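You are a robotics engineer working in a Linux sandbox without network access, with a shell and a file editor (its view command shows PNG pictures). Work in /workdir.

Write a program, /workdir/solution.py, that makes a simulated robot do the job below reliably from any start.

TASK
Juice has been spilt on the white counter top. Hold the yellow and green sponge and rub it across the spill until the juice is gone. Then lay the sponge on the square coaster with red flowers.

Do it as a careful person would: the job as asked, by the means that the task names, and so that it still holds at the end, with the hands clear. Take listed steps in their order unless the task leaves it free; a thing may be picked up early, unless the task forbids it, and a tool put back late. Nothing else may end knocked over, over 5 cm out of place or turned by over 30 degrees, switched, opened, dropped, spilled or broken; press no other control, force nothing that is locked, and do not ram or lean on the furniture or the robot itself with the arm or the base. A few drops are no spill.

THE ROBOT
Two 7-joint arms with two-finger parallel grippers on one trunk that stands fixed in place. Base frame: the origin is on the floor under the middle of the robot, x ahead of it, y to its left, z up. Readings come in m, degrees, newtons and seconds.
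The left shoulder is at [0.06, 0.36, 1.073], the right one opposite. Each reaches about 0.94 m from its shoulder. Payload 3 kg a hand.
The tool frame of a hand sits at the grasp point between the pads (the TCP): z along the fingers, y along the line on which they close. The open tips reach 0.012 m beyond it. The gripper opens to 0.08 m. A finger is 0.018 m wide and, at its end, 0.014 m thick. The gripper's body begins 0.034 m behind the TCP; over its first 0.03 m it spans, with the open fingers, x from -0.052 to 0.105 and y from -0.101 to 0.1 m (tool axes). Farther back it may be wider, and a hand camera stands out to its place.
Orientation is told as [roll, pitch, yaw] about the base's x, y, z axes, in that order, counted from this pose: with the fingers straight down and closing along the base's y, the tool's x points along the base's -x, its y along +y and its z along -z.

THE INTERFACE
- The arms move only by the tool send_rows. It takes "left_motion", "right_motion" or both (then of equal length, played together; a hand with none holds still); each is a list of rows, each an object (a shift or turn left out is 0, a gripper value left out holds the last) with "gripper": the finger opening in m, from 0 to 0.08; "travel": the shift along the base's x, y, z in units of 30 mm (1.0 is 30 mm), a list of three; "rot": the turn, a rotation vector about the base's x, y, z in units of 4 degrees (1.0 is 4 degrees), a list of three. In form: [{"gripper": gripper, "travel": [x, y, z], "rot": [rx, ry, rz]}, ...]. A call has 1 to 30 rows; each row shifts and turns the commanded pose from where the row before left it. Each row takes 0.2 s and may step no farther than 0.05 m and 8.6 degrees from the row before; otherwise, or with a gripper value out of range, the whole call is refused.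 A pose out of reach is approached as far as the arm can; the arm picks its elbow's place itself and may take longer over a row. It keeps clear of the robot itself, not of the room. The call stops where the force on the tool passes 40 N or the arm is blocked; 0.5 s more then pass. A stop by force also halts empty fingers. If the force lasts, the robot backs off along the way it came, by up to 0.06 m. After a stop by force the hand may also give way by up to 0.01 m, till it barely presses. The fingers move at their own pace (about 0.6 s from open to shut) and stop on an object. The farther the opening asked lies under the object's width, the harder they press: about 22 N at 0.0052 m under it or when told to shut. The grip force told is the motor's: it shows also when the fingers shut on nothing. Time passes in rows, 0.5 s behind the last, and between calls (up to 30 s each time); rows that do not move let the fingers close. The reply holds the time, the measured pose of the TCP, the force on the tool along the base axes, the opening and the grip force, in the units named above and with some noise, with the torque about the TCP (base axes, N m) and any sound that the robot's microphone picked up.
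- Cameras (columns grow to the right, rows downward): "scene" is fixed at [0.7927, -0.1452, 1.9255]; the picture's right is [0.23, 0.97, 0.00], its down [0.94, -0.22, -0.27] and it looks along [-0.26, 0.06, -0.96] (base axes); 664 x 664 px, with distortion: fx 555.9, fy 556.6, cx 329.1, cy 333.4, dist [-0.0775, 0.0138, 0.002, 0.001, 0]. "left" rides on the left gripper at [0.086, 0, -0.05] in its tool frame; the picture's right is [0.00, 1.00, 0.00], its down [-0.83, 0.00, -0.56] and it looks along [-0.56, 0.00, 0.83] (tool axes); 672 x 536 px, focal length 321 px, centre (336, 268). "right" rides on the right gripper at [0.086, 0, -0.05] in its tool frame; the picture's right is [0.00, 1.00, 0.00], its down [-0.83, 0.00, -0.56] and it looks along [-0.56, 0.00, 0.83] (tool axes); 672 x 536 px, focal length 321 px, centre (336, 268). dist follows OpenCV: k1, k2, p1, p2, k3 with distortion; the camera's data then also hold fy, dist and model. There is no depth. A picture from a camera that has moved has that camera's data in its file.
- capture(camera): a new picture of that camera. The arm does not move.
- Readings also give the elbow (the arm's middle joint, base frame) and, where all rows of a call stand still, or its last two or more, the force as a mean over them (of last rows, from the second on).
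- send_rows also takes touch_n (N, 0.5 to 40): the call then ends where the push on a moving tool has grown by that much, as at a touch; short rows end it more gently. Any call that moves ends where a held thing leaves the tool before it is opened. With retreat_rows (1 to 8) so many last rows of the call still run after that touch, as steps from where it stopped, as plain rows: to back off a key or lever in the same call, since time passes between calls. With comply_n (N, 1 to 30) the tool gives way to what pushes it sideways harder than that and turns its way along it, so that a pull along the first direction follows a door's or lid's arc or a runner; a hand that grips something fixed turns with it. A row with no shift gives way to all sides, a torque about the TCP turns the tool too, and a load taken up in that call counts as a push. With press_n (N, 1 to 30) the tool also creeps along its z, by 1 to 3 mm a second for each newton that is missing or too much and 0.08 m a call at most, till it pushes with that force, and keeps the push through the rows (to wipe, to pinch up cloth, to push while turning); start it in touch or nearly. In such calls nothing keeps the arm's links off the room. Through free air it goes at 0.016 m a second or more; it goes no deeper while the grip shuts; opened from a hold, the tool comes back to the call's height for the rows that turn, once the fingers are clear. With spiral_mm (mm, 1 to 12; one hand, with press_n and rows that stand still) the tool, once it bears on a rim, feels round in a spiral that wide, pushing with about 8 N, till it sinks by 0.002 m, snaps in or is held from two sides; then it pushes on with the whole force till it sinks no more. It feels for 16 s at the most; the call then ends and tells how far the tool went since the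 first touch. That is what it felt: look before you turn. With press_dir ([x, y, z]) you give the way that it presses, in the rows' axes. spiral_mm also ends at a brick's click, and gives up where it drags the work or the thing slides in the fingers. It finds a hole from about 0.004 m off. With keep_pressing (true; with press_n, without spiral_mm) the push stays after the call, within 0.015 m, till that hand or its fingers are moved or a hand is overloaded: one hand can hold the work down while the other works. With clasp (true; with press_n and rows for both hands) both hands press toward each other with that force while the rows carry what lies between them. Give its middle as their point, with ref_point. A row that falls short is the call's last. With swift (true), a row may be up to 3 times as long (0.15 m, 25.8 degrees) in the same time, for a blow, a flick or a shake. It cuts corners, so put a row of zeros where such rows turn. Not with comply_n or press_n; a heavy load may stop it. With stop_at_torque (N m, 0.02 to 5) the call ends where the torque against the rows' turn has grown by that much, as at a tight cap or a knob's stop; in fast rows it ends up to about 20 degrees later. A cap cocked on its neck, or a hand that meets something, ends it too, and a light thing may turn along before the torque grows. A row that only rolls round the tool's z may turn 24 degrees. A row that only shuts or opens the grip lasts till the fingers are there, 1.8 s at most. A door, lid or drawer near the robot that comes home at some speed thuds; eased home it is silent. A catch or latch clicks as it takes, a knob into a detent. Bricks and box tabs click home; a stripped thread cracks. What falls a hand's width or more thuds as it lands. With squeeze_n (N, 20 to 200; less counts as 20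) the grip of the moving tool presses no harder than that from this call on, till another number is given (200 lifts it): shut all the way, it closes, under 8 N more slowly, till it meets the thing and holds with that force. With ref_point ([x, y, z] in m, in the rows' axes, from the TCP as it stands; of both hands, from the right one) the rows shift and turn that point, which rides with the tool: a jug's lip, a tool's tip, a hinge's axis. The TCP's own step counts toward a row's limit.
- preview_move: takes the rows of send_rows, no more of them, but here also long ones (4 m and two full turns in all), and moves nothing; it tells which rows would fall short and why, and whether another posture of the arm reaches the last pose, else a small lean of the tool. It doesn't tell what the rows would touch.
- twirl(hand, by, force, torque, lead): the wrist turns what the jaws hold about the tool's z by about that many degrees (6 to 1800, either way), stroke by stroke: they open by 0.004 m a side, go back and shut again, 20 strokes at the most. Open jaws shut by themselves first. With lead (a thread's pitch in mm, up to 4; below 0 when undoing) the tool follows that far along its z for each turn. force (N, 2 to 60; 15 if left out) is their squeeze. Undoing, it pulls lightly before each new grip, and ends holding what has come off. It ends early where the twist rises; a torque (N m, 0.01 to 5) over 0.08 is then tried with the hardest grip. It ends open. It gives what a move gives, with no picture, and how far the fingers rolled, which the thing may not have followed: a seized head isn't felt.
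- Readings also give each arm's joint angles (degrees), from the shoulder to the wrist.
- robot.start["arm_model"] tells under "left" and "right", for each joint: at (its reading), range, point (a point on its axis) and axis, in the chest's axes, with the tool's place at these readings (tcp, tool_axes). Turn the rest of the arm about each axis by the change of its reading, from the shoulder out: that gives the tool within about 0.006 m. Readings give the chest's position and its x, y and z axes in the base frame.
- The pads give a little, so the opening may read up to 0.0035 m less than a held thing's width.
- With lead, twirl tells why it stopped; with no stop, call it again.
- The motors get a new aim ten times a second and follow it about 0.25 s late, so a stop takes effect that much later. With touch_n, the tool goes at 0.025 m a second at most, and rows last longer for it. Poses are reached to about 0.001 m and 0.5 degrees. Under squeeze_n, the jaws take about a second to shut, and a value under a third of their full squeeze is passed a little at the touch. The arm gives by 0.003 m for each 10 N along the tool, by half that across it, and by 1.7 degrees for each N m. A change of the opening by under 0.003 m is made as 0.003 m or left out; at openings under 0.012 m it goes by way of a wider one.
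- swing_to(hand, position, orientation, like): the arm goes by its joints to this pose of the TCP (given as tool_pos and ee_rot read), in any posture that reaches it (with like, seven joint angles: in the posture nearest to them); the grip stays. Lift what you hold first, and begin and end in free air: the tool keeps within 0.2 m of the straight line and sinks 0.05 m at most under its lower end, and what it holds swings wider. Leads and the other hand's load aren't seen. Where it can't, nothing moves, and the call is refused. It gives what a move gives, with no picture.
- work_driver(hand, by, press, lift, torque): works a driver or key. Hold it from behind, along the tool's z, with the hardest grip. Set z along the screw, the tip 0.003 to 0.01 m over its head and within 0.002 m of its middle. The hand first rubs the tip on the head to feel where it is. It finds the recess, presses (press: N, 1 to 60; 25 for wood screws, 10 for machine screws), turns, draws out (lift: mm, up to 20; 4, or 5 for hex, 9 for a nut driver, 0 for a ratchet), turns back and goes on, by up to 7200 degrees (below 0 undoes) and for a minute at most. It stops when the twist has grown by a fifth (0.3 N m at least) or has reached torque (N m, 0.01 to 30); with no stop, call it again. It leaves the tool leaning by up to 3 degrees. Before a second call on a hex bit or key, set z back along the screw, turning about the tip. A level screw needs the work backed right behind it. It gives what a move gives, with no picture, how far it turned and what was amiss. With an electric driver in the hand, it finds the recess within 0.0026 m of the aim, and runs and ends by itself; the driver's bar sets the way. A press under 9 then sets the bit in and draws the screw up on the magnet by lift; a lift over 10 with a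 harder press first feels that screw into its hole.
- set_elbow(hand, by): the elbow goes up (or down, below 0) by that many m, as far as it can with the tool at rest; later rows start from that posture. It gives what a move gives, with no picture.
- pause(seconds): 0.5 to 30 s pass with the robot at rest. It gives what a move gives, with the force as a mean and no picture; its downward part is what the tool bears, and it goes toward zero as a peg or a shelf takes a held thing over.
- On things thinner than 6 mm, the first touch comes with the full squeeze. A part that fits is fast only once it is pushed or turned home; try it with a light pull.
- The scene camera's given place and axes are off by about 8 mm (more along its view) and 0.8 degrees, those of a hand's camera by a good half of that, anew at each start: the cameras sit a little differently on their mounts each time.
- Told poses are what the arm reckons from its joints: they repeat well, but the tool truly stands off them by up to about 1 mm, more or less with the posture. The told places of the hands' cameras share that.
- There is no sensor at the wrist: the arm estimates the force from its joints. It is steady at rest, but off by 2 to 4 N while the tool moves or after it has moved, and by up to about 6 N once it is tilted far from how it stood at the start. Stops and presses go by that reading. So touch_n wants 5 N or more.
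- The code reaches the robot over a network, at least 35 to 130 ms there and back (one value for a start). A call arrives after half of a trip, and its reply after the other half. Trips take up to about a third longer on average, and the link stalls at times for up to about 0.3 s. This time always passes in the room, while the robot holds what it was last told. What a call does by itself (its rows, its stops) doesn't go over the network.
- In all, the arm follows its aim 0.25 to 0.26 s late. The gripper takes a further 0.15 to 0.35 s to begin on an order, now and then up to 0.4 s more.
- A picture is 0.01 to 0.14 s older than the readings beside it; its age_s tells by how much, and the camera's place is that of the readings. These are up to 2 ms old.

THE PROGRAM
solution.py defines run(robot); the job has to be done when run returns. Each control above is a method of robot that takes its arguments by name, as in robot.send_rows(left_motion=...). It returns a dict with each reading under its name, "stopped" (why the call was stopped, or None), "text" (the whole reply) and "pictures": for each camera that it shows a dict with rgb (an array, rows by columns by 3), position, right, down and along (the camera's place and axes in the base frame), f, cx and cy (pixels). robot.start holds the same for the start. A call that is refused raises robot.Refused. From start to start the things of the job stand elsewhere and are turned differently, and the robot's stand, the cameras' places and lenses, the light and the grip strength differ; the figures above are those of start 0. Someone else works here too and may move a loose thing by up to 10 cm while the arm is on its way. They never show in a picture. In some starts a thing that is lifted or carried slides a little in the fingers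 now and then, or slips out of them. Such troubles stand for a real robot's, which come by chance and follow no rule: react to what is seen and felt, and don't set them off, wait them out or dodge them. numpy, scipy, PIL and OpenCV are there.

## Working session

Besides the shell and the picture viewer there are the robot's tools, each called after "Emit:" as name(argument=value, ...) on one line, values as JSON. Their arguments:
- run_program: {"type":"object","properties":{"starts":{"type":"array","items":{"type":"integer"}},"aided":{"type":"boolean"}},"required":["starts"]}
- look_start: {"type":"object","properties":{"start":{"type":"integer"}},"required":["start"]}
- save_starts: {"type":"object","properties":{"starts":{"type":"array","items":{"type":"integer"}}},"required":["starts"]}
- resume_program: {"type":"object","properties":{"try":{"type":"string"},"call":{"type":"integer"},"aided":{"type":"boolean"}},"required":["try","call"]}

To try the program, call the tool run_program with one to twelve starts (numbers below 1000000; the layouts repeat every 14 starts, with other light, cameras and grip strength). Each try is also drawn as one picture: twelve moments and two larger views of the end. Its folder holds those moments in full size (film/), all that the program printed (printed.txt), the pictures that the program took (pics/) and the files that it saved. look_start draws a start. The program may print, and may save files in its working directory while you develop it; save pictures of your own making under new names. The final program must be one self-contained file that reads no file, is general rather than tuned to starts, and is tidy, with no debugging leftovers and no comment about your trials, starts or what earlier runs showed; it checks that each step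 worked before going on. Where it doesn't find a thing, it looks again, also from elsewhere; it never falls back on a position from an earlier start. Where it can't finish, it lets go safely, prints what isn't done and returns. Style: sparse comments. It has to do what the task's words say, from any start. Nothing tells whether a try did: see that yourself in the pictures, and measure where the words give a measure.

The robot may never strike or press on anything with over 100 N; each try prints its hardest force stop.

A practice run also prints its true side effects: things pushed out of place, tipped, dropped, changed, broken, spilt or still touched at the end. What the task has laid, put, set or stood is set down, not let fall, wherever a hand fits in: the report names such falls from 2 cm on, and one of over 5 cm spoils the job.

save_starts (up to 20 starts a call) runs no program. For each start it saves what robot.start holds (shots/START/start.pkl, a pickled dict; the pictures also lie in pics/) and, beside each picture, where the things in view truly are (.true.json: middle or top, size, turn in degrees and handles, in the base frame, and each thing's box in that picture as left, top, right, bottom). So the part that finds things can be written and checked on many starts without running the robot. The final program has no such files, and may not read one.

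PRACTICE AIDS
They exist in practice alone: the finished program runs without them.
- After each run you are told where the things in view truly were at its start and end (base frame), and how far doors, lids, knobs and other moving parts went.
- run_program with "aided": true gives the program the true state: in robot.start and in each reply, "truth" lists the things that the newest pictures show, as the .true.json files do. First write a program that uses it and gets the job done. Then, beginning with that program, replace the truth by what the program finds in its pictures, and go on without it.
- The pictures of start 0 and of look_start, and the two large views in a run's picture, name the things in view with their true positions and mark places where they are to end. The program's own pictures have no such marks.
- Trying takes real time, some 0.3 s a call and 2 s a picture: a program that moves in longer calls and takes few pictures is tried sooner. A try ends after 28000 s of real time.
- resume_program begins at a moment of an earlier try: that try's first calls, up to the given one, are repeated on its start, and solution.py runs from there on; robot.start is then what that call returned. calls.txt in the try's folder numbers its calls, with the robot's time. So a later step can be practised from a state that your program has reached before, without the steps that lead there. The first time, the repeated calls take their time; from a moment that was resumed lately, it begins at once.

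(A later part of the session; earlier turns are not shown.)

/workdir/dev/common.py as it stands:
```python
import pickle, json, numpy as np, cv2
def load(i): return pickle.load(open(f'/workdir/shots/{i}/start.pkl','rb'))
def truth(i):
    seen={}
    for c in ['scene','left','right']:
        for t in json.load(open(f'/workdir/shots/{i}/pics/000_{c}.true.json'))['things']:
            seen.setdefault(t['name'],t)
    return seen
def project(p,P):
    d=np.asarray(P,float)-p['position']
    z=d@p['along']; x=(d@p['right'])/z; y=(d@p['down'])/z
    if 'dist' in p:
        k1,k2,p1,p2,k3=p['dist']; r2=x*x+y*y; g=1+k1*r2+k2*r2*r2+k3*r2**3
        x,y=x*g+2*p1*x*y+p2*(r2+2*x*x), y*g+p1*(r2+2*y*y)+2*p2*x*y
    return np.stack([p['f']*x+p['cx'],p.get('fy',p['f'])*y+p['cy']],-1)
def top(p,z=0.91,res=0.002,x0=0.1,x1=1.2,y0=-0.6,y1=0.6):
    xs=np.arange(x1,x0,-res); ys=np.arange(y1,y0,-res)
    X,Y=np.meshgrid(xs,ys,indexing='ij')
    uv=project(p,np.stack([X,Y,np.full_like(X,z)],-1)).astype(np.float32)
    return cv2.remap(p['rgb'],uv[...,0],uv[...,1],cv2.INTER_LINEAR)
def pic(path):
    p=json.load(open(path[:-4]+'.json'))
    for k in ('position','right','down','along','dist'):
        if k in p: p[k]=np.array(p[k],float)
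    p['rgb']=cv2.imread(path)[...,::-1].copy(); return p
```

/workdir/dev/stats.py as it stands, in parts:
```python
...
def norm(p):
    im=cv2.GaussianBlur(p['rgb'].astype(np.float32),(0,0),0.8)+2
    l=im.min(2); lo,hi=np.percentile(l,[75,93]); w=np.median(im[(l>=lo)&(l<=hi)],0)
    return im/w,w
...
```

View /tmp/m.png

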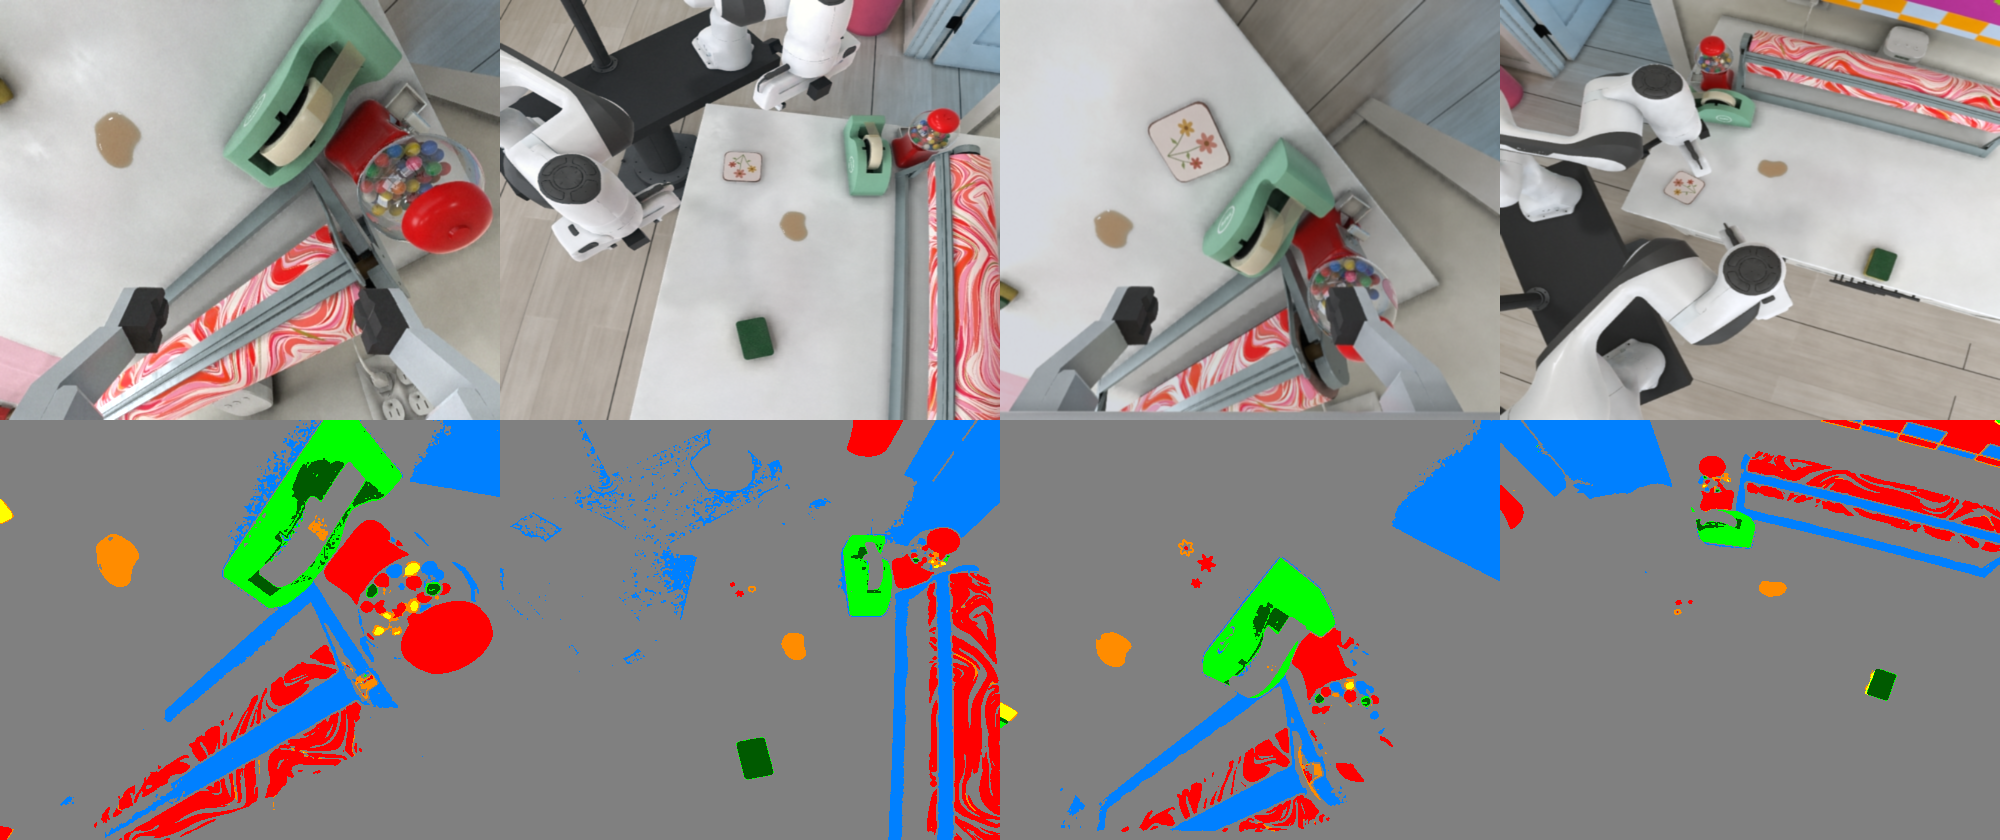

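```bash
cd /workdir/dev; cat > p1.py <<'EOF'
"""Wipe the juice off the counter with the sponge, then lay the sponge on the coaster.

A pose is [x, y, z, roll, pitch, yaw] of a TCP (m, degrees), with the yaw not wrapped.
"""
from collections import namedtuple

import cv2
import numpy as np
from scipy import ndimage
from scipy.optimize import least_squares
from scipy.spatial.transform import Rotation

SPONGE = np.array([0.090, 0.060, 0.032])
SPONGE_CORNER = 0.008
COASTER_SIDE, COASTER_CORNER, COASTER_THICK = 0.095, 0.015, 0.004

SIDE = {"right": -1, "left": 1}
OPEN, PINCH = 0.08, 0.04
WORK_MIDDLE, WORK_HALF = np.array([0.68, 0.0]), 0.52

# Where the finger pads show in a hand camera that sits truly: middle (camera axes), distance apart.
PAD_MIDDLE, PAD_SPAN = np.array([0.0, 0.0422, 0.0941]), 0.09

# The hand as balls: x, y, z (tool frame) and radius.
HAND_BALLS = np.array(
    [[0, y, -0.064, 0.036] for y in (-0.07, -0.035, 0, 0.035, 0.07)]
    + [[0, 0, z, 0.055] for z in (-0.12, -0.16, -0.2, -0.24)]
    + [[0.086, 0, -0.052, 0.024], [0.06, 0, -0.095, 0.025], [-0.034, 0, -0.056, 0.028]])

Sponge = namedtuple("Sponge", "centre yaw lie sigma")
Coaster = namedtuple("Coaster", "centre yaw sigma")


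# ---------------------------------------------------------------- geometry

def tool_axes(poses):
    turn = Rotation.from_euler("xyz", np.asarray(poses)[..., 3:], degrees=True)
    return turn.as_matrix() * [-1, 1, -1]


def heading(yaw):
    return np.stack([np.cos(np.radians(yaw)), np.sin(np.radians(yaw))], -1)


def wrap(angle, period=360):
    return (angle + period / 2) % period - period / 2


def shoulder(hand):
    return np.array([0.06, 0.36 * SIDE[hand], 1.073])


def finger_balls(opening):
    return np.array([[0, s * (opening / 2 + 0.007), z, 0.012]
                     for s in (-1, 1) for z in (0.003, -0.008, -0.019, -0.03)])


def place_balls(balls, poses):
    centres = poses[..., None, :3] + np.einsum("...ij,kj->...ki", tool_axes(poses), balls[:, :3])
    return centres, balls[:, 3]


def wrist(hand, poses):
    """The wrist's centre and the angle of the last joint."""
    axes = tool_axes(poses)
    on_axis = poses[..., :3] - 0.207 * axes[..., 2]
    back = np.einsum("...i,...ij->...j", shoulder(hand) - on_axis, axes)
    angle = np.degrees(np.arctan2(back[..., 1], back[..., 0]))
    centre = on_axis + 0.088 * np.einsum("...ij,...j->...i", axes[..., :2], heading(angle))
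    out = poses[..., :2] - shoulder(hand)[:2]
    rough = poses[..., 5] - np.degrees(np.arctan2(out[..., 1], out[..., 0]))
    return centre, SIDE[hand] * (rough + wrap(angle - rough))


def read_pose(readings, hand):
    return np.array([*readings[hand + "_tool_pos"], *readings[hand + "_ee_rot"]], float)


def disc(radius):
    size = 2 * max(1, int(round(radius))) + 1
    return cv2.getStructuringElement(cv2.MORPH_ELLIPSE, (size, size))


def morph(mask, operation, radius):
    return cv2.morphologyEx(mask.astype(np.uint8), operation, disc(radius)) > 0


def blobs(mask, least):
    count, labels, stats, _ = cv2.connectedComponentsWithStats(mask.astype(np.uint8))
    order = 1 + np.argsort(-stats[1:, cv2.CC_STAT_AREA])
    return [labels == i for i in order[:12] if stats[i, cv2.CC_STAT_AREA] >= least]


def grid(centre, half, step, z):
    ticks = np.arange(-round(half / step), round(half / step) + 1) * step
    x, y = np.meshgrid(centre[0] + ticks, centre[1] + ticks, indexing="ij")
    return np.stack([x, y, np.full_like(x, z)], -1)


def coaster_distance(points, centre, yaw):
    """Signed distance from the coaster's rim."""
    local = (points[..., :2] - centre) @ np.stack([heading(yaw), heading(yaw + 90)], 1)
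    over = np.abs(local) - (COASTER_SIDE / 2 - COASTER_CORNER)
    return (np.linalg.norm(np.maximum(over, 0), axis=-1) + np.minimum(over.max(-1), 0)
            - COASTER_CORNER)


# ---------------------------------------------------------------- pictures

class View:
    """One picture, balanced so that the counter is white, and what the robot hides in it."""

    def __init__(self, camera, picture, readings):
        self.camera = camera
        self.position = np.array(picture["position"], float)
        self.axes = np.array([picture[k] for k in ("right", "down", "along")], float)
        self.focal = np.array([picture["f"], picture.get("fy", picture["f"])], float)
        self.middle = np.array([picture["cx"], picture["cy"]], float)
        self.dist = np.array(picture.get("dist", np.zeros(5)), float)
        self.slack = 0.012 if camera == "scene" else 0.005
        rgb = cv2.GaussianBlur(np.asarray(picture["rgb"], np.float32)[..., :3], (0, 0), 0.8) + 2
        self.size = np.array(rgb.shape[1::-1])
        self.hidden = self._robot_mask(readings)

        shown = rgb[~self.hidden] if self.hidden.mean() < 0.9 else rgb.reshape(-1, 3)
        light = shown.min(1)
        low, high = np.percentile(light, [78, 94])
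        self.rgb = rgb / np.median(shown[(light >= low) & (light <= high)], 0)
        self.light = self.rgb[..., 1]
        self.red = np.log(self.rgb[..., 0] / self.light)
        self.blue = np.log(self.rgb[..., 2] / self.light)
        self.green = (self.red < -0.2) & (self.blue < -0.14) & (self.light < 0.52)
        self.yellow = (self.blue < -0.42) & (np.abs(self.red) < 0.2)
        self.sponge = morph(morph(self.green | self.yellow, cv2.MORPH_CLOSE, 2), cv2.MORPH_OPEN, 2)
        self.bare = (np.abs(self.red) < 0.08) & (np.abs(self.blue) < 0.09) & (self.light > 0.5)

    def _robot_mask(self, readings):
        width, height = self.size
        u, v = np.meshgrid(np.arange(1.5, width, 4), np.arange(1.5, height, 4))
        rays = self.rays(np.stack([u, v], -1))
        mask = np.zeros(u.shape, bool)
        for hand in SIDE:
            pose = read_pose(readings, hand)
            balls = finger_balls(readings[hand + "_grip_width"])
            if hand != self.camera:
                balls = np.vstack([balls, HAND_BALLS])
            centres, radii = place_balls(balls, pose)
            if hand != self.camera:
                elbow = np.array(readings[hand + "_elbow"], float)
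                links = np.vstack([np.linspace(shoulder(hand) - [0, 0, 0.3], shoulder(hand), 4),
                                   np.linspace(shoulder(hand), elbow, 5),
                                   np.linspace(elbow, wrist(hand, pose)[0], 7)])
                centres = np.vstack([centres, links])
                radii = np.r_[radii + self.slack, np.full(len(links), 0.115)]
            offsets = centres - self.position
            depth = rays @ offsets.T
            mask |= ((depth > 0) & ((offsets ** 2).sum(1) - depth ** 2 < radii ** 2)).any(-1)
        return cv2.resize(mask.astype(np.uint8), (width, height), interpolation=cv2.INTER_NEAREST) > 0

    def rays(self, pixels):
        flat = ((pixels - self.middle) / self.focal).reshape(-1, 1, 2)
        flat = cv2.undistortPoints(flat, np.eye(3), self.dist).reshape(pixels.shape)
        rays = flat @ self.axes[:2] + self.axes[2]
        return rays / np.linalg.norm(rays, axis=-1, keepdims=True)

    def project(self, points):
        local = (points - self.position) @ self.axes.T
        depth = np.maximum(local[..., 2], 1e-4)
        x, y = (np.clip(local[..., i] / depth, -2, 2) for i in (0, 1))
        k1, k2, p1, p2, k3 = self.dist
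        r2 = np.minimum(x * x + y * y, 2)
        gain = 1 + r2 * (k1 + r2 * (k2 + r2 * k3))
        bent = np.stack([x * gain + 2 * p1 * x * y + p2 * (r2 + 2 * x * x),
                         y * gain + 2 * p2 * x * y + p1 * (r2 + 2 * y * y)], -1)
        return bent * self.focal + self.middle

    def sample(self, points, *images):
        """The images' values at a 2-D array of points; zero outside the picture."""
        pixels = self.project(points).astype(np.float32)
        values = [cv2.remap(i.astype(np.float32), pixels, None, cv2.INTER_LINEAR) for i in images]
        return [v > 0.5 if i.dtype == bool else v for i, v in zip(images, values)]

    def sigma(self, point):
        """How far off a point on the counter may be seen."""
        offset = np.asarray(point) - self.position
        distance = np.linalg.norm(offset)
        return (self.slack / 2 + 0.008 * distance) * distance / max(-offset[2], 0.01)

    def mount_error(self):
        """The hand camera's shift on its mount (camera axes), from its open pads; or None."""
        dark = (self.light < 0.45) & (np.abs(self.red) < 0.18) & (np.abs(self.blue) < 0.18)
        pads = []
        for side in (-1, 1):
            pad = PAD_MIDDLE + [side * PAD_SPAN / 2, 0, 0]
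            expected = pad[:2] / pad[2] * self.focal + self.middle
            for blob in blobs(morph(dark, cv2.MORPH_OPEN, 6), 2500):
                v, u = np.nonzero(blob)
                centre = np.array([u.mean(), v.mean()])
                if np.linalg.norm(centre - expected) < 55 and np.ptp(u) < 85 and np.ptp(v) < 110:
                    pads.append((centre, len(u)))
                    break
        if len(pads) < 2 or not 0.88 < pads[0][1] / pads[1][1] < 1.14:
            return None
        a, b = ((centre - self.middle) / self.focal for centre, _ in pads)
        return PAD_MIDDLE - np.r_[(a + b) / 2, 1] * PAD_SPAN / np.linalg.norm(a - b)


# ---------------------------------------------------------------- the sponge

LIES = {"flat": (0, 1, 2), "side": (0, 2, 1), "end": (1, 2, 0)}


def sponge_points(centre, yaw, lie="flat"):
    """Points on the sponge's edges; centre is the middle of its underside."""
    arcs = np.array([(SPONGE[:2] / 2 - SPONGE_CORNER) * np.sign(heading(corner))
                     + SPONGE_CORNER * heading(corner + a)
                     for corner in (45, 135, 225, 315) for a in (-45, -15, 15, 45)])
    local = np.vstack([np.c_[arcs, np.full(len(arcs), s * SPONGE[2] / 2)] for s in (-1, 1)])
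    local = local[:, LIES[lie]]
    flat = local[:, :2] @ np.stack([heading(yaw), heading(yaw + 90)])
    return np.c_[flat, local[:, 2] - local[:, 2].min()] + centre


def fit_sponge(view, blob, top):
    """Fit the sponge's outline to a blob. Without the counter's height, that is fitted too."""
    outline = max(cv2.findContours(blob.astype(np.uint8), cv2.RETR_EXTERNAL,
                                   cv2.CHAIN_APPROX_NONE)[0], key=len)[:, 0]
    normals = heading(np.arange(0, 360, 10))
    extremes = outline[np.argmax(outline @ normals.T, 0)]
    support = (extremes * normals).sum(1) + 0.5
    beyond = np.rint(extremes + 4 * normals).astype(int)
    free = ((beyond >= 0) & (beyond < view.size)).all(1)
    if view.camera != "scene":
        free[free] = ~view.hidden[beyond[free, 1], beyond[free, 0]]
    if free.mean() < 0.7:
        return None
    ray = view.rays(outline.mean(0)[None])[0]
    if ray[2] > -0.2:
        return None
    if top is None:
        distance = view.focal[0] * np.sqrt(SPONGE[0] * SPONGE[1] / blob.sum()) / (ray @ view.axes[2]) ** 1.5
    else:
        distance = (top + SPONGE[2] / 2 - view.position[2]) / ray[2]
    guess = view.position + distance * ray - [0, 0, SPONGE[2] / 2]

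    def misfit(p, lie):
        centre = [p[0], p[1], p[3] if top is None else top]
        pixels = view.project(sponge_points(centre, np.degrees(p[2]), lie))
        return ((pixels @ normals.T).max(0) - support)[free]

    best = None
    for lie in (["flat"] if top is None else LIES):
        for yaw in np.radians([0, 60, 120]):
            first = [*guess[:2], yaw, guess[2]][:4 if top is None else 3]
            fit = least_squares(misfit, first, args=(lie,), x_scale="jac", max_nfev=25)
            error = np.sqrt(np.mean(fit.fun ** 2)) * (1 if lie == "flat" else 1.5)
            if best is None or error < best[0]:
                best = error, fit.x, lie
    error, p, lie = best
    if error > 0.5 + 0.018 * np.sqrt(blob.sum()):
        return None
    centre = np.array([p[0], p[1], p[3] if top is None else top])
    return Sponge(centre, np.degrees(p[2]), lie, view.sigma(centre))


def see_sponge(view, top):
    for blob in blobs(view.sponge, 150):
        around = morph(blob, cv2.MORPH_DILATE, 8) & ~morph(blob, cv2.MORPH_DILATE, 4)
        if (view.red[around] < -0.15).mean() > 0.25:
            continue
        sponge = fit_sponge(view, blob, top)
        if sponge and 0.7 < sponge.centre[2] < 1.08 and \
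                np.abs(sponge.centre[:2] - WORK_MIDDLE).max() < WORK_HALF:
            return sponge
    return None


def counter_height(views):
    """The height of the sponge's underside, from its size and the crossing of the views."""
    weight, total = np.zeros((3, 3)), np.zeros(3)
    for view in views:
        sponge = see_sponge(view, None)
        if sponge:
            distance = np.linalg.norm(sponge.centre - view.position)
            along = np.outer(*[(sponge.centre - view.position) / distance] * 2)
            own = ((np.eye(3) - along) / (view.slack / 2 + 0.008 * distance) ** 2
                   + along / (view.slack / 2 + 0.04 * distance ** 2) ** 2)
            weight, total = weight + own, total + own @ sponge.centre
    return np.linalg.solve(weight, total)[2] if weight.any() else None


# ---------------------------------------------------------------- the coaster

def match_coaster(view, around, half, step, yaws, top):
    """The best fit of the coaster's dark rim, with the share of the rim that bears it out."""
    points = grid(around, half + 0.075, step, top + COASTER_THICK)
    covered = morph(view.sponge, cv2.MORPH_DILATE, 3)
    if view.camera != "scene":
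        covered |= view.hidden
    light, red, bare, shown = view.sample(points, view.light, view.red, view.bare, ~covered)
    closed = cv2.morphologyEx(light, cv2.MORPH_CLOSE, disc(0.007 / step))
    line = np.clip((1 - light / np.maximum(closed, 0.05)) / 0.2, 0, 1)
    rim = line * np.clip(red / 0.08, 0, 1)
    patch = grid((0, 0), 0.075, step, 0)
    best = (-np.inf,)
    for yaw in yaws:
        distance = coaster_distance(patch, 0, yaw)
        on_rim = np.exp(-((distance + 0.0005) / max(0.0015, step)) ** 2)
        beside = (np.abs(np.abs(distance) - 0.009) < 0.002) * 1.0
        score = (cv2.filter2D((rim - 0.3) * shown, -1, on_rim / on_rim.sum())
                 - cv2.filter2D(line * shown, -1, beside / beside.sum())) / 0.7
        edge = len(patch) // 2
        score = score[edge:-edge, edge:-edge]
        i, j = np.unravel_index(np.argmax(score), score.shape)
        if score[i, j] > best[0]:
            best = score[i, j], points[i + edge, j + edge, :2], yaw
    score, centre, yaw = best
    face = coaster_distance(points, centre, yaw) < -0.006
    flowers = (face & shown & (red > 0.2)).sum() / face.sum()
    return score, centre, yaw, flowers, shown[face].mean()


def see_coaster(view, top, near=None):
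    """The coaster anywhere in the view, or close to a place where it may be partly covered."""
    if near is None:
        near = match_coaster(view, WORK_MIDDLE, WORK_HALF, 0.003, range(0, 90, 10), top)[1]
    _, centre, yaw, _, _ = match_coaster(view, near, 0.05, 0.002, range(0, 90, 6), top)
    score, centre, yaw, flowers, shown = match_coaster(
        view, centre, 0.006, 0.001, yaw + np.arange(-4, 5, 2), top)
    view.dbg = (score, flowers, shown)
    if score < 0.25 or flowers > 0.3 or (shown > 0.8 and flowers < 0.015):
        return None
    return Coaster(centre, yaw, view.sigma([*centre, top]) / min(1, score / 0.6))


def combine(sightings):
    """The weighted middle of the sightings that agree with the surest one."""
    sightings = sorted(filter(None, sightings), key=lambda s: s.sigma)
    if not sightings:
        return None
    best = sightings[0]
    alike = [s for s in sightings
             if np.linalg.norm(s.centre - best.centre) < 3 * (s.sigma + best.sigma)]
    weights = [s.sigma ** -2 for s in alike]
    return best._replace(centre=np.average([s.centre for s in alike], 0, weights))


# ---------------------------------------------------------------- the juice

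def see_spill(view, top):
    """The points of a puddle that the view shows whole, with bare counter round it."""
    step = 0.002
    points = grid(WORK_MIDDLE, WORK_HALF, step, top)
    wet = (view.red > 0.06) & (view.red < 0.3) & (view.blue < -0.1) & (view.blue > -0.42)
    clear = view.bare if view.camera == "scene" else view.bare & ~view.hidden
    wet, clear = view.sample(points, wet & (view.light > 0.4), clear)
    for blob in blobs(morph(wet, cv2.MORPH_OPEN, 2), 0.0008 / step ** 2):
        around = morph(blob, cv2.MORPH_DILATE, 7) & ~morph(blob, cv2.MORPH_DILATE, 4)
        if clear[around].mean() > 0.9:
            return points[blob][:, :2]
    return None
EOF
cat > t1.py <<'EOF'
import sys,time
from common import load,truth
from p1 import *
np.set_printoptions(precision=1,suppress=True,linewidth=200)
M=[]
for i in range(int(sys.argv[1]),int(sys.argv[2])):
    d=load(i); t=truth(i%14); t0=time.time()
    off=np.array(t['gumball machine lid']['centre'])[:2]-[0.688,0.439]
    c=np.array(t['sponge']['corners']);e=max([c[1]-c[0],c[2]-c[1]],key=lambda e:np.linalg.norm(e[:2]));ty=np.degrees(np.arctan2(e[1],e[0]))
    vs=[View(k,d['pictures'][k],d) for k in ('scene','left','right')]
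    out=[]
    for v in vs:
        if v.camera!='scene':
            m=v.mount_error()
            if m is not None: v.position=v.position+m@v.axes; v.slack=0.002; M.append(m)
        s=see_sponge(v,0.91); sf=see_sponge(v,None); co=see_coaster(v,0.91); sp=see_spill(v,0.91)
        out.append(v.camera[0]+('*' if v.slack==0.002 else ' ')+(' S %s %s %.0f z%.0f'%(s.lie[0],np.round((s.centre[:2]-t['sponge']['centre'][:2])*1000).astype(int),wrap(s.yaw-ty,180),(sf.centre[2]-0.91)*1000 if sf else 999) if s else '')
          +(' C %s %.0f (%.2f %.2f)'%(np.round((co.centre-t['floral coaster']['centre'][:2])*1000).astype(int),wrap(co.yaw-t['floral coaster']['yaw'],90),*v.dbg[:2]) if co else ' c(%.2f)'%v.dbg[0])
          +(' J %s %d'%(np.round((sp.mean(0)-off-[0.69,0.07])*1000).astype(int),len(sp)*0.04) if sp is not None else ''))
    h=counter_height(vs)
    print(i,'h%.0f'%((h-0.91)*1000) if h else None,' | '.join(out),'%.1fs'%(time.time()-t0))
M=np.array(M)*1000; print(len(M),M.mean(0),M.std(0))
EOF
python3 t1.py 0 28
```

```text
0 h2 s  S f [ -4 -31] 0 z32 C [ -6 -27] -1 (0.43 0.13) J [ -8 -48] 41 | l  c(0.17) J [-10 -17] 39 | r* S f [6 2] 0 z-3 C [ 2 -2] 1 (0.30 0.00) J [  1 -17] 41 3.5s
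1 h4 s  S f [-36  -3] 0 z17 C [-41  -4] 1 (0.52 0.14) J [-42 -24] 42 | l* c(0.14) J [ -3 -17] 40 | r  S f [-9 -2] -1 z-2 c(0.00) J [-11 -23] 41 3.7s
2 h-3 s  S f [ 7 22] 0 z10 C [10 22] -1 (0.61 0.14) J [5 1] 41 | l* C [0 3] -1 (0.51 0.14) J [ -7 -18] 40 | r* S f [-5 -2] 0 z-3 C [-1 -5] 1 (0.27 0.00) J [ -8 -25] 39 2.9s
3 h14 s  S f [ 1 19] 1 z-7 C [ 5 15] 1 (0.50 0.13) J [-4 -3] 39 | l* c(0.13) J [ -5 -17] 40 | r  c(0.11) J [  2 -11] 43 4.2s
4 h3 s  S f [12 13] -0 z16 C [11 10] 0 (0.43 0.13) J [ 6 -9] 41 | l  c(0.24) J [-10 -22] 42 | r  S f [ 2 -1] -2 z6 C [ 1 -3] 0 (0.30 0.04) J [ -3 -22] 41 3.8s
5 h2 s  S f [0 9] -0 z24 C [2 9] -1 (0.47 0.13) J [ -3 -12] 41 | l* S f [-1  3] 1 z2 C [1 1] -1 (0.34 0.12) J [ -3 -19] 40 | r  S f [8 1] 3 z4 C [0 1] 1 (0.33 0.14) J [  1 -16] 43 3.2s
6 h-5 s  S f [-10 -13] -1 z6 C [ -5 -17] 0 (0.43 0.13) J [-11 -37] 39 | l* c(0.14) J [-10 -20] 40 | r* S f [-1  0] 0 z-12 c(0.03) J [ -5 -24] 39 3.6s
7 h-1 s  S f [ 0 -1] 0 z34 C [-4  3] 1 (0.56 0.13) J [ -4 -18] 42 | l* S f [-1  6] -0 z-3 c(0.14) J [ -4 -18] 40 | r* S f [ 0 -2] -1 z3 c(0.00) J [ -4 -24] 40 4.0s
8 h1 s  S f [-8 20] 1 z36 C [-16  23] 0 (0.36 0.13) J [-13   2] 43 | l* S f [1 0] -0 z-1 c(0.07) J [  0 -20] 41 | r* S f [2 2] -0 z-3 c(0.19) J [  1 -16] 42 4.1s
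9 h2 s  C [-1 -9] 0 (0.58 0.14) J [ -4 -33] 41 | l* S f [-1  5] -1 z-0 C [0 2] 0 (0.48 0.14) | r  S f [-6 -1] 1 z8 c(0.00) J [-11 -22] 40 4.5s
10 h-7 s  S f [-3 -3] -0 z28 c(0.22) J [ -6 -23] 41 | l* C [2 5] -1 (0.30 0.13) J [ -3 -16] 40 | r* S f [ 0 -8] -3 z-5 C [ 4 -3] -1 (0.27 0.00) J [ -2 -25] 41 7.2s
11 h2 s  S f [  8 -32] -2 z15 C [ 11 -28] -1 (0.49 0.13) J [  5 -49] 40 | l  c(0.21) J [  4 -28] 43 | r* S f [ 3 -1] 2 z-0 c(0.00) 5.2s
12 h-8 s  S f [-4 -9] 1 z16 C [-2 -2] 0 (0.28 0.12) J [ -6 -25] 41 | l* c(0.00) J [ -6 -15] 38 | r* c(0.00) J [-20 -18] 26 3.3s
13 h-9 s  S f [ 10 -10] 1 z31 C [ 7 -8] 1 (0.60 0.13) J [  4 -29] 42 | l* C [-2  1] -1 (0.30 0.12) | r* S f [-7  1] 1 z-8 c(0.09) J [ -8 -23] 40 4.0s
14 h2 s  S f [ 1 -5] 0 z-3 c(0.14) J [ -2 -27] 40 | l  c(0.18) J [-14 -20] 39 | r* S f [-1  2] 1 z2 c(0.00) 3.2s
15 h-5 s  S f [-19   0] -3 z-0 C [-13   6] -1 (0.39 0.13) J [-18 -18] 41 | l* c(0.09) J [ -3 -20] 40 | r* S f [-4 -7] 0 z-11 C [  3 -11] 1 (0.27 0.08) J [ -6 -31] 38 4.1s
16 h3 s  S f [ 4 -7] 2 z7 C [  0 -10] 1 (0.56 0.13) J [ -2 -28] 40 | l  c(0.16) J [ -3 -19] 41 | r* S f [-2 -2] 0 z2 C [-2 -9] 1 (0.28 0.00) J [ -8 -25] 39 3.9s
17 h6 s  C [11 -5] 1 (0.69 0.14) J [  6 -26] 42 | l* c(0.08) J [ -3 -18] 39 | r* S f [ 0 -1] -1 z6 c(0.00) J [ -2 -19] 40 3.2s
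18 h-7 s  S f [-5  8] -0 z13 C [-8  5] 0 (0.53 0.13) J [-12 -14] 41 | l  c(0.15) J [  6 -20] 41 | r* S f [-5 -5] -1 z-8 c(0.25) J [ -4 -25] 40 3.8s
19 h-4 s  S f [12  4] 0 z23 C [11  3] 1 (0.45 0.13) J [  8 -16] 41 | l* c(0.14) J [ -4 -19] 40 | r* S f [-2 -1] 2 z1 C [ 0 -3] 1 (0.38 0.09) J [ -5 -22] 41 3.6s
20 h-11 s  S f [-17   3] -0 z10 C [-19   3] 0 (0.36 0.13) J [-22 -17] 40 | l  C [0 2] 0 (0.29 0.13) | r* c(0.25) J [ -1 -20] 39 3.6s
21 h-0 s  S f [-2  6] 1 z12 C [-9  9] 1 (0.31 0.13) J [ -8 -11] 42 | l  S f [-1  0] -0 z3 c(0.07) J [ -6 -18] 41 | r* S f [-3  1] -0 z-2 c(0.16) 3.1s
22 h-1 s  S f [  2 -22] -0 z2 C [  3 -17] 0 (0.42 0.13) J [ -1 -42] 41 | l* S f [ 2 -1] 1 z-5 c(0.00) J [ -1 -22] 41 | r* S f [-3 -5] -0 z-1 c(0.00) J [ -4 -26] 40 3.3s
23 h8 s  C [-11  10] 2 (0.64 0.15) J [-11  -9] 42 | l  S f [-5 -4] -2 z12 C [-8 -3] 0 (0.36 0.16) J [ -8 -25] 41 | r  S f [-1 -3] 1 z10 c(0.19) J [ -5 -24] 41 3.8s
24 h-2 s  S f [ 12 -12] -0 z18 C [ 16 -10] -1 (0.59 0.14) J [ 10 -31] 40 | l  S f [ 7 -3] 3 z8 c(0.13) J [  1 -25] 44 | r* S f [-2 -4] 1 z-11 C [ 2 -2] -1 (0.61 0.14) J [ -4 -23] 41 3.5s
25 h-2 s  S f [ 1 -6] -1 z-2 C [-2 -6] 1 (0.51 0.13) J [ -5 -26] 40 | l* c(0.14) J [ -4 -19] 39 | r* c(0.00) 4.7s
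26 h-4 s  S f [15 10] 0 z6 c(0.21) J [ 10 -12] 40 | l  c(0.16) J [ -2 -25] 41 | r* S f [ 0 -4] -0 z-3 c(0.00) J [ -2 -26] 40 3.1s
27 h-3 s  S f [-18  -1] -1 z25 C [-15  -1] -1 (0.61 0.13) J [-19 -21] 41 | l* c(0.04) J [ -1 -18] 40 | r* S f [-6  2] 0 z-13 c(0.17) J [ -8 -21] 39 2.7s
39 [0.3 0.3 1.4] [3.2 2.7 4.8]
```

```bash
cd /workdir/dev; cat > t2.py <<'EOF'
from common import load,truth
from p1 import *
cols=[]
for i,c in [(2,'left'),(9,'left'),(12,'left'),(24,'right'),(13,'left'),(10,'scene'),(12,'scene'),(17,'scene')]:
    d=load(i); t=truth(i%14); v=View(c,d['pictures'][c],d)
    step=0.0006
    pts=grid(t['floral coaster']['centre'][:2],0.072,step,0.914)
    rgb,light,red=v.sample(pts,v.rgb,v.light,v.red)
    closed = cv2.morphologyEx(light, cv2.MORPH_CLOSE, disc(0.007 / step))
    line = np.clip((1 - light / np.maximum(closed, 0.05)) / 0.4, 0, 1)
    a=(rgb[...,::-1]*200).clip(0,255).astype(np.uint8)
    dist=coaster_distance(pts,t['floral coaster']['centre'][:2],t['floral coaster']['yaw'])
    b=np.dstack([line*255]*3).astype(np.uint8); b[np.abs(dist)<0.0003]=(0,0,255)
    cols.append(np.vstack([a,b,np.dstack([(64+red*1000).clip(0,255)]*3).astype(np.uint8)]))
top=np.hstack(cols)
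row=[]
for i,c in [(9,'scene'),(17,'scene'),(0,'left'),(3,'right')]:
    d=load(i); v=View(c,d['pictures'][c],d); a=(v.rgb[...,::-1]*200).clip(0,255).astype(np.uint8)
    e=v.hidden^morph(v.hidden,cv2.MORPH_ERODE,2); a[e]=(255,0,0); e=v.sponge^morph(v.sponge,cv2.MORPH_ERODE,1); a[e]=(0,0,255)
    if c!='scene':
        dark = (v.light < 0.45) & (np.abs(v.red) < 0.18) & (np.abs(v.blue) < 0.18); m=morph(dark, cv2.MORPH_OPEN, 6); a[m^morph(m,cv2.MORPH_ERODE,1)]=(0,255,0)
    row.append(cv2.resize(a,(top.shape[1]//4,440),interpolation=cv2.INTER_AREA))
cv2.imwrite('/tmp/m.png',np.vstack([top,np.hstack(row)]))
EOF
python3 t2.py
```

```text
(no output)
```

View /tmp/m.png

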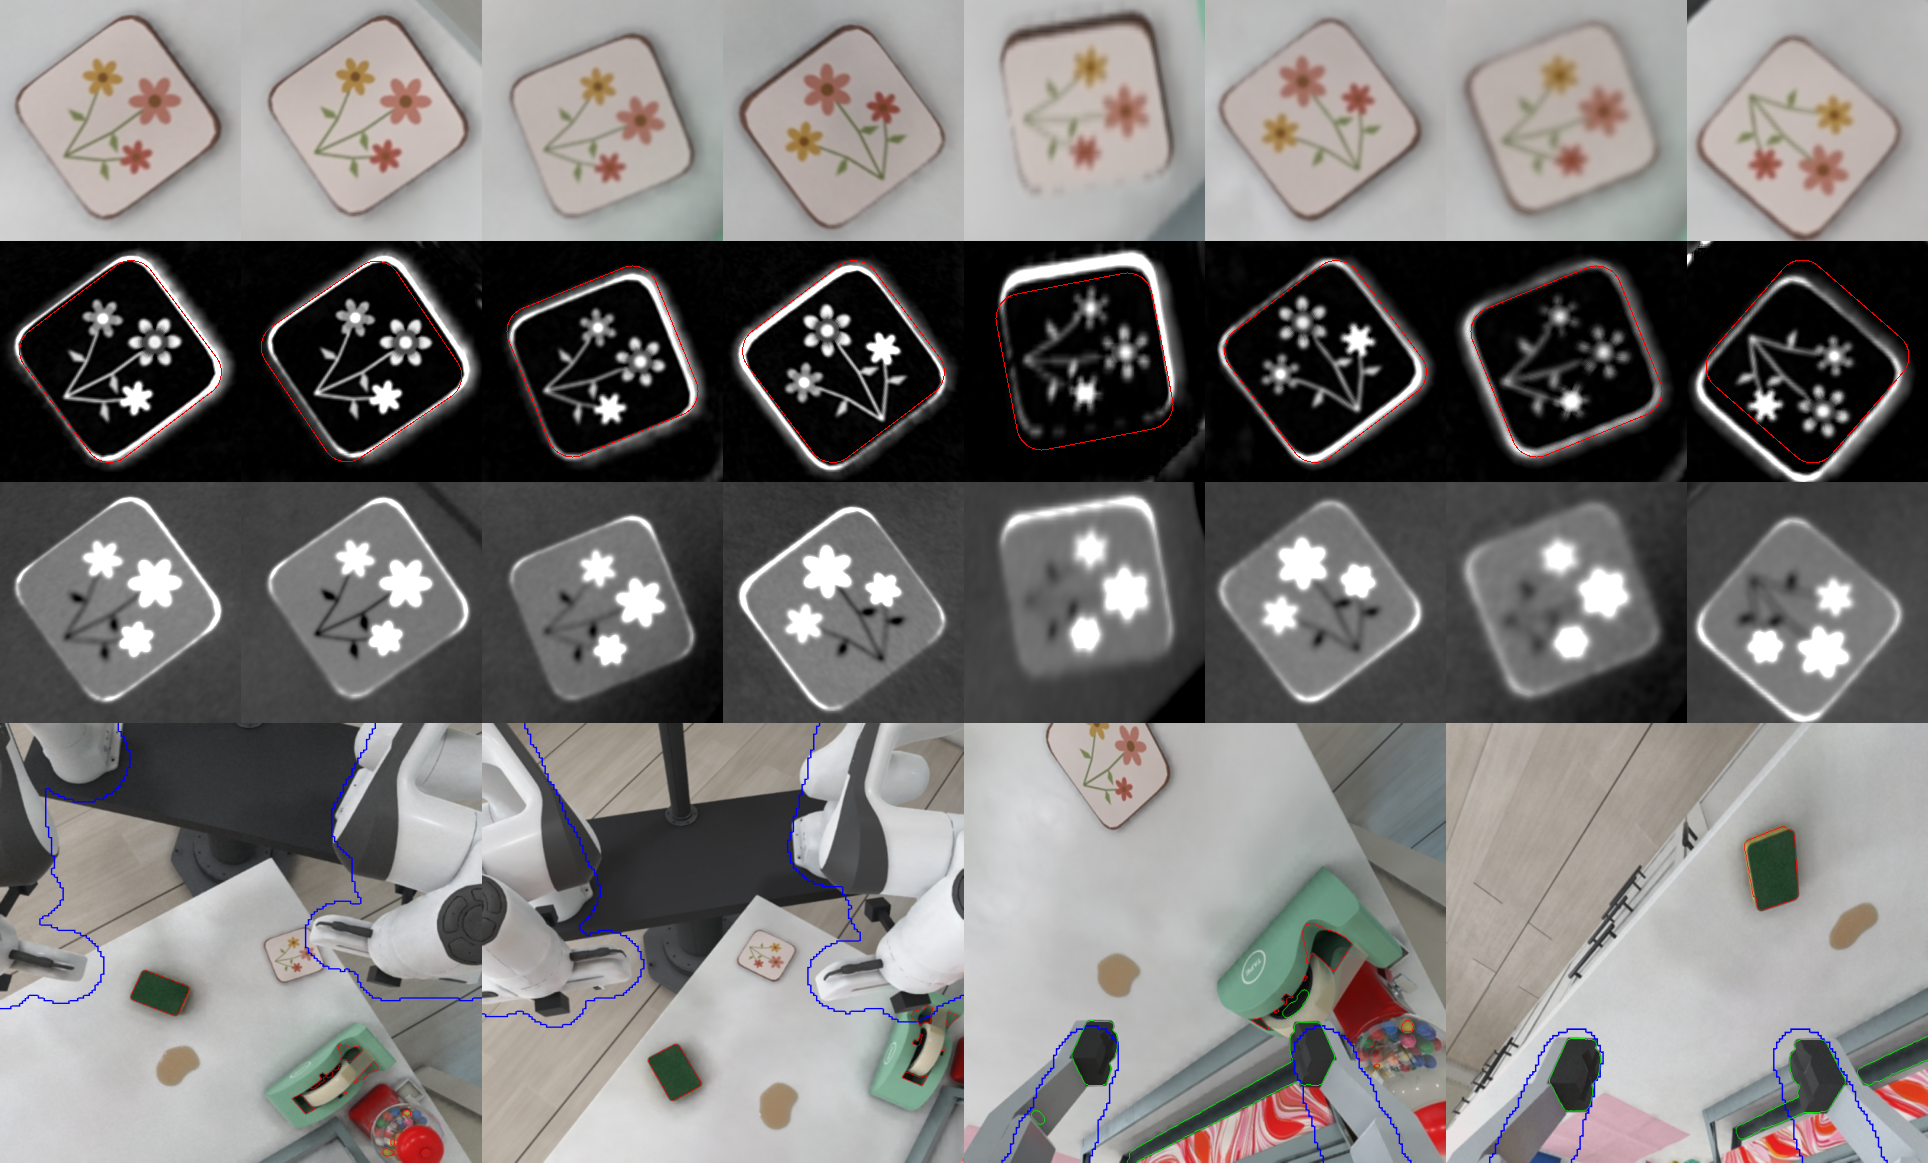

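```bash
cd /workdir/dev; python3 - <<'EOF'
import re
s=open('p1.py').read()
s=s.replace('''    return np.array([[0, s * (opening / 2 + 0.007), z, 0.012]
                     for s in (-1, 1) for z in (0.003, -0.008, -0.019, -0.03)])''','''    return np.array([[0, s * (opening / 2 + out), z, radius] for s in (-1, 1) for z, out, radius in
                     ((0.005, 0.006, 0.014), (-0.007, 0.008, 0.015), (-0.019, 0.012, 0.018),
                      (-0.03, 0.016, 0.02))])''')
a=s.index('def match_coaster'); b=s.index('def combine')
s=s[:a]+'''def match_coaster(view, around, half, step, yaws, top):
    """The best fit of a dark rim round a pinkish face: score, place, yaw and what the face shows."""
    reach = 0.07
    points = grid(around, half + reach, step, top + COASTER_THICK)
    covered = morph(view.sponge, cv2.MORPH_DILATE, 4)
    if view.camera != "scene":
        covered |= view.hidden
    light, red, shown = view.sample(points, view.light, view.red, ~covered)
    usable = morph(shown, cv2.MORPH_ERODE, 0.002 / step)
    closed = cv2.morphologyEx(light, cv2.MORPH_CLOSE, disc(0.006 / step))
    line = np.clip((1 - light / np.maximum(closed, 0.05)) / 0.15, 0, 1) * usable
    slope = np.array(np.gradient(cv2.GaussianBlur(red, (0, 0), max(0.0015 / step, 0.8)), step))
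    slope = (slope * usable / np.maximum(np.hypot(*slope), 8)).astype(np.float32)
    patch = grid((0, 0), reach, step, 0)
    edge = len(patch) // 2
    best = (-np.inf,)
    for yaw in yaws:
        distance = coaster_distance(patch, 0, yaw)
        inward = -np.array(np.gradient(distance, step))
        rim, outside, beside = (band / band.sum() for band in (
            np.exp(-((distance - at) / max(0.0015, step)) ** 2) for at in (0, 0.002, 0.01)))
        score = (cv2.filter2D(line.astype(np.float32), -1, rim - beside)
                 + sum(cv2.filter2D(s, -1, outside * n) for s, n in zip(slope, inward))
                 - 0.4 * cv2.filter2D(usable.astype(np.float32), -1, rim))[edge:-edge, edge:-edge] / 1.6
        i, j = np.unravel_index(np.argmax(score), score.shape)
        if score[i, j] > best[0]:
            best = score[i, j], points[i + edge, j + edge, :2], yaw
    score, centre, yaw = best
    face = coaster_distance(points, centre, yaw) < -0.006
    flowers = (face & shown & (red > 0.2)).sum() / face.sum()
    return score, centre, yaw, flowers, shown[face].mean()


def see_coaster(view, top, near=None):
    """The coaster anywhere in the view, or close to a place where it may be partly covered."""
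    anywhere = near is None
    if anywhere:
        near = match_coaster(view, WORK_MIDDLE, WORK_HALF, 0.003, range(0, 90, 10), top)[1]
    _, centre, yaw, _, _ = match_coaster(view, near, 0.05, 0.002, range(0, 90, 6), top)
    score, centre, yaw, flowers, shown = match_coaster(
        view, centre, 0.006, 0.001, yaw + np.arange(-4, 5, 2), top)
    view.dbg = (score, flowers, shown)
    if score < (0.4 if anywhere else 0.25) or flowers > 0.3:
        return None
    if flowers < 0.02 and (anywhere or shown > 0.8):
        return None
    return Coaster(centre, yaw, view.sigma([*centre, top]) / min(1, score / 0.6))


'''+s[b:]
s=s.replace('self.slack = 0.012 if camera == "scene" else 0.005','self.slack = 0.02 if camera == "scene" else 0.006')
s=s.replace('''    error, p, lie = best
''','''    error, p, lie = best
    view.fitdbg = (error, 0.5 + 0.018 * np.sqrt(blob.sum()))
''')
open('p1.py','w').write(s)
EOF
cat > t3.py <<'EOF'
from common import load,truth,pic
import p1
from p1 import *
np.set_printoptions(precision=1,suppress=True,linewidth=200)
d=load(3)
r=dict(d); r['right_tool_pos']=[0.5918, -0.1182, 1.0297]; r['right_ee_rot']=[0.0, -0.2, 20.0]
v=View('right',pic('/workdir/runs/003_start3/pics/013_right.png'),r); m=v.mount_error(); print(m*1000); v.position=v.position+m@v.axes
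for c in (0.004,0.005,0.006,0.007,0.008,0.009,0.01):
    p1.SPONGE_CORNER=c
    s=see_sponge(v,None); print(c,(s.centre-[0.592,-0.119,0.91])*1000,s.yaw,v.fitdbg)
p1.SPONGE_CORNER=0.008
for i in (9,17,23):
    d=load(i); v=View('scene',d['pictures']['scene'],d)
    for b in blobs(v.sponge,150):
        around = morph(b, cv2.MORPH_DILATE, 8) & ~morph(b, cv2.MORPH_DILATE, 4)
        print(i,b.sum(),(v.red[around] < -0.15).mean(),fit_sponge(v,b,0.91),v.fitdbg)
EOF
python3 t3.py;  python3 t1.py 10 22
```

```text
[-3.3 -0.9  7.7]
0.004 [ 0.1 -0.3  0.8] 19.01495362935704 (np.float64(0.9310075077803244), np.float64(3.271298612564153))
0.005 [-0.4 -0.4  1.6] 19.023378374980208 (np.float64(0.9426692324201077), np.float64(3.271298612564153))
0.006 [-0.8 -0.6  2.4] 19.030666361943524 (np.float64(1.0016721344078925), np.float64(3.271298612564153))
0.007 [-1.3 -0.8  3.2] 19.036614755885672 (np.float64(1.10194259837389), np.float64(3.271298612564153))
0.008 [-1.7 -1.   4. ] 19.04099281166588 (np.float64(1.2348539671401955), np.float64(3.271298612564153))
0.009 [-2.2 -1.1  4.8] 19.04353706262628 (np.float64(1.392360447289662), np.float64(3.271298612564153))
0.01 [-2.7 -1.3  5.6] 19.043949161991485 (np.float64(1.5682349610686335), np.float64(3.271298612564153))
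9 3462 0.0 None (np.float64(1.5921866964582194), np.float64(1.5590977292016066))
9 576 0.6385767790262172 None (np.float64(19.205765090256477), np.float64(0.9319999999999999))
9 425 0.7714285714285715 None (np.float64(22.508298368980043), np.float64(0.8710795063055894))
9 328 0.3204633204633205 None (np.float64(21.897788217161832), np.float64(0.825993864972947))
9 238 0.5360623781676414 None (np.float64(22.114590622410695), np.float64(0.7776904751697472))
9 152 0.0 None (np.float64(30.837662520150445), np.float64(0.7219189041068831))
17 3625 0.0 None (np.float64(1.5928246618262538), np.float64(1.5837435120913064))
17 566 0.3563218390804598 None (np.float64(20.455694391334934), np.float64(0.9282335811213314))
17 372 0.76 None (np.float64(23.880270943215933), np.float64(0.8471714273957464))
17 200 0.2955145118733509 None (np.float64(26.131133958883513), np.float64(0.7545584412271571))
23 3581 0.0 None (np.float64(1.6775011974107947), np.float64(1.577146229627157))
23 931 0.31149301825993553 None (np.float64(10.169693408142082), np.float64(1.049221266886125))
23 479 0.6073500967117988 None (np.float64(22.19975758138392), np.float64(0.8939492353083072))
23 468 0.7803921568627451 None (np.float64(21.930690789600245), np.float64(0.8893995377501108))
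23 162 0.002976190476190476 None (np.float64(32.45195598823226), np.float64(0.7291025971044414))
10 h-3 s  S f [-3 -3] -0 z28 C [ 0 -3] 1 (0.91 0.13) J [ -6 -23] 41 | l* C [2 5] -1 (0.58 0.13) J [ -3 -16] 40 | r* S f [ 0 -8] -3 z-5 c(0.31) J [ -2 -25] 41 4.2s
11 h1 s  S f [  8 -32] -2 z15 C [ 11 -28] -1 (0.92 0.13) J [  5 -49] 40 | l  c(0.36) J [  4 -28] 43 | r* S f [ 3 -1] 2 z-0 c(0.06) 4.8s
12 h-8 s  S f [-4 -9] 1 z16 C [-1 -2] 0 (0.91 0.12) J [ -6 -25] 41 | l* C [0 3] 0 (0.83 0.12) J [ -6 -15] 38 | r* c(0.07) J [-20 -18] 26 3.8s
13 h-8 s  S f [ 10 -10] 1 z31 C [ 7 -7] 1 (0.95 0.13) J [  4 -29] 42 | l* C [-3  2] -1 (0.71 0.12) | r* S f [-7  1] 1 z-7 C [-10  -5] -1 (0.48 0.11) J [ -8 -23] 40 4.1s
14 h2 s  S f [ 1 -5] 0 z-3 c(0.29) J [ -2 -27] 40 | l  C [-3 -2] -1 (0.53 0.12) J [-14 -20] 39 | r* S f [-1  2] 1 z2 c(0.09) 3.2s
15 h-7 s  S f [-19   0] -3 z-0 C [-13   6] -1 (0.89 0.13) J [-18 -18] 41 | l* c(0.29) J [ -3 -20] 40 | r* S f [-4 -7] 0 z-11 C [  2 -12] 1 (0.41 0.08) J [ -6 -31] 38 4.6s
16 h2 s  S f [ 4 -7] 2 z7 C [  0 -10] 1 (0.97 0.13) J [ -2 -27] 40 | l  C [-2  0] 1 (0.56 0.11) J [ -3 -19] 41 | r* S f [-2 -2] 0 z2 c(0.33) J [ -8 -25] 39 5.6s
17 h6 s  C [11 -5] 1 (0.96 0.14) J [  6 -26] 42 | l* c(0.29) J [ -3 -18] 39 | r* S f [ 0 -1] -1 z6 c(0.05) J [ -2 -19] 40 3.5s
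18 h-7 s  S f [-5  8] -0 z13 C [-8  5] 0 (0.92 0.13) J [-12 -14] 41 | l  C [10  0] 0 (0.87 0.13) J [  6 -20] 41 | r* S f [-5 -5] -1 z-8 c(0.27) J [ -4 -25] 40 3.9s
19 h-15 s  S f [12  4] 0 z23 C [12  3] 1 (0.94 0.13) J [  8 -16] 41 | l* C [1 4] -1 (0.75 0.13) J [ -4 -18] 40 | r* C [ 0 -3] -1 (0.56 0.09) J [ -5 -22] 41 4.3s
20 h-13 s  S f [-17   3] -0 z10 C [-19   3] 0 (0.77 0.13) J [-22 -17] 40 | l  C [-1  3] 0 (0.77 0.13) | r* c(0.33) J [ -1 -20] 39 3.1s
21 h-0 s  S f [-2  6] 1 z12 C [-9  9] 1 (0.88 0.13) J [ -8 -11] 42 | l  S f [-1  0] -0 z3 C [-4  4] 1 (0.44 0.06) J [ -6 -18] 41 | r* S f [-3  1] -0 z-2 c(0.26) 3.3s
18 [0.3 0.1 0.7] [3.3 2.8 4.9]
```

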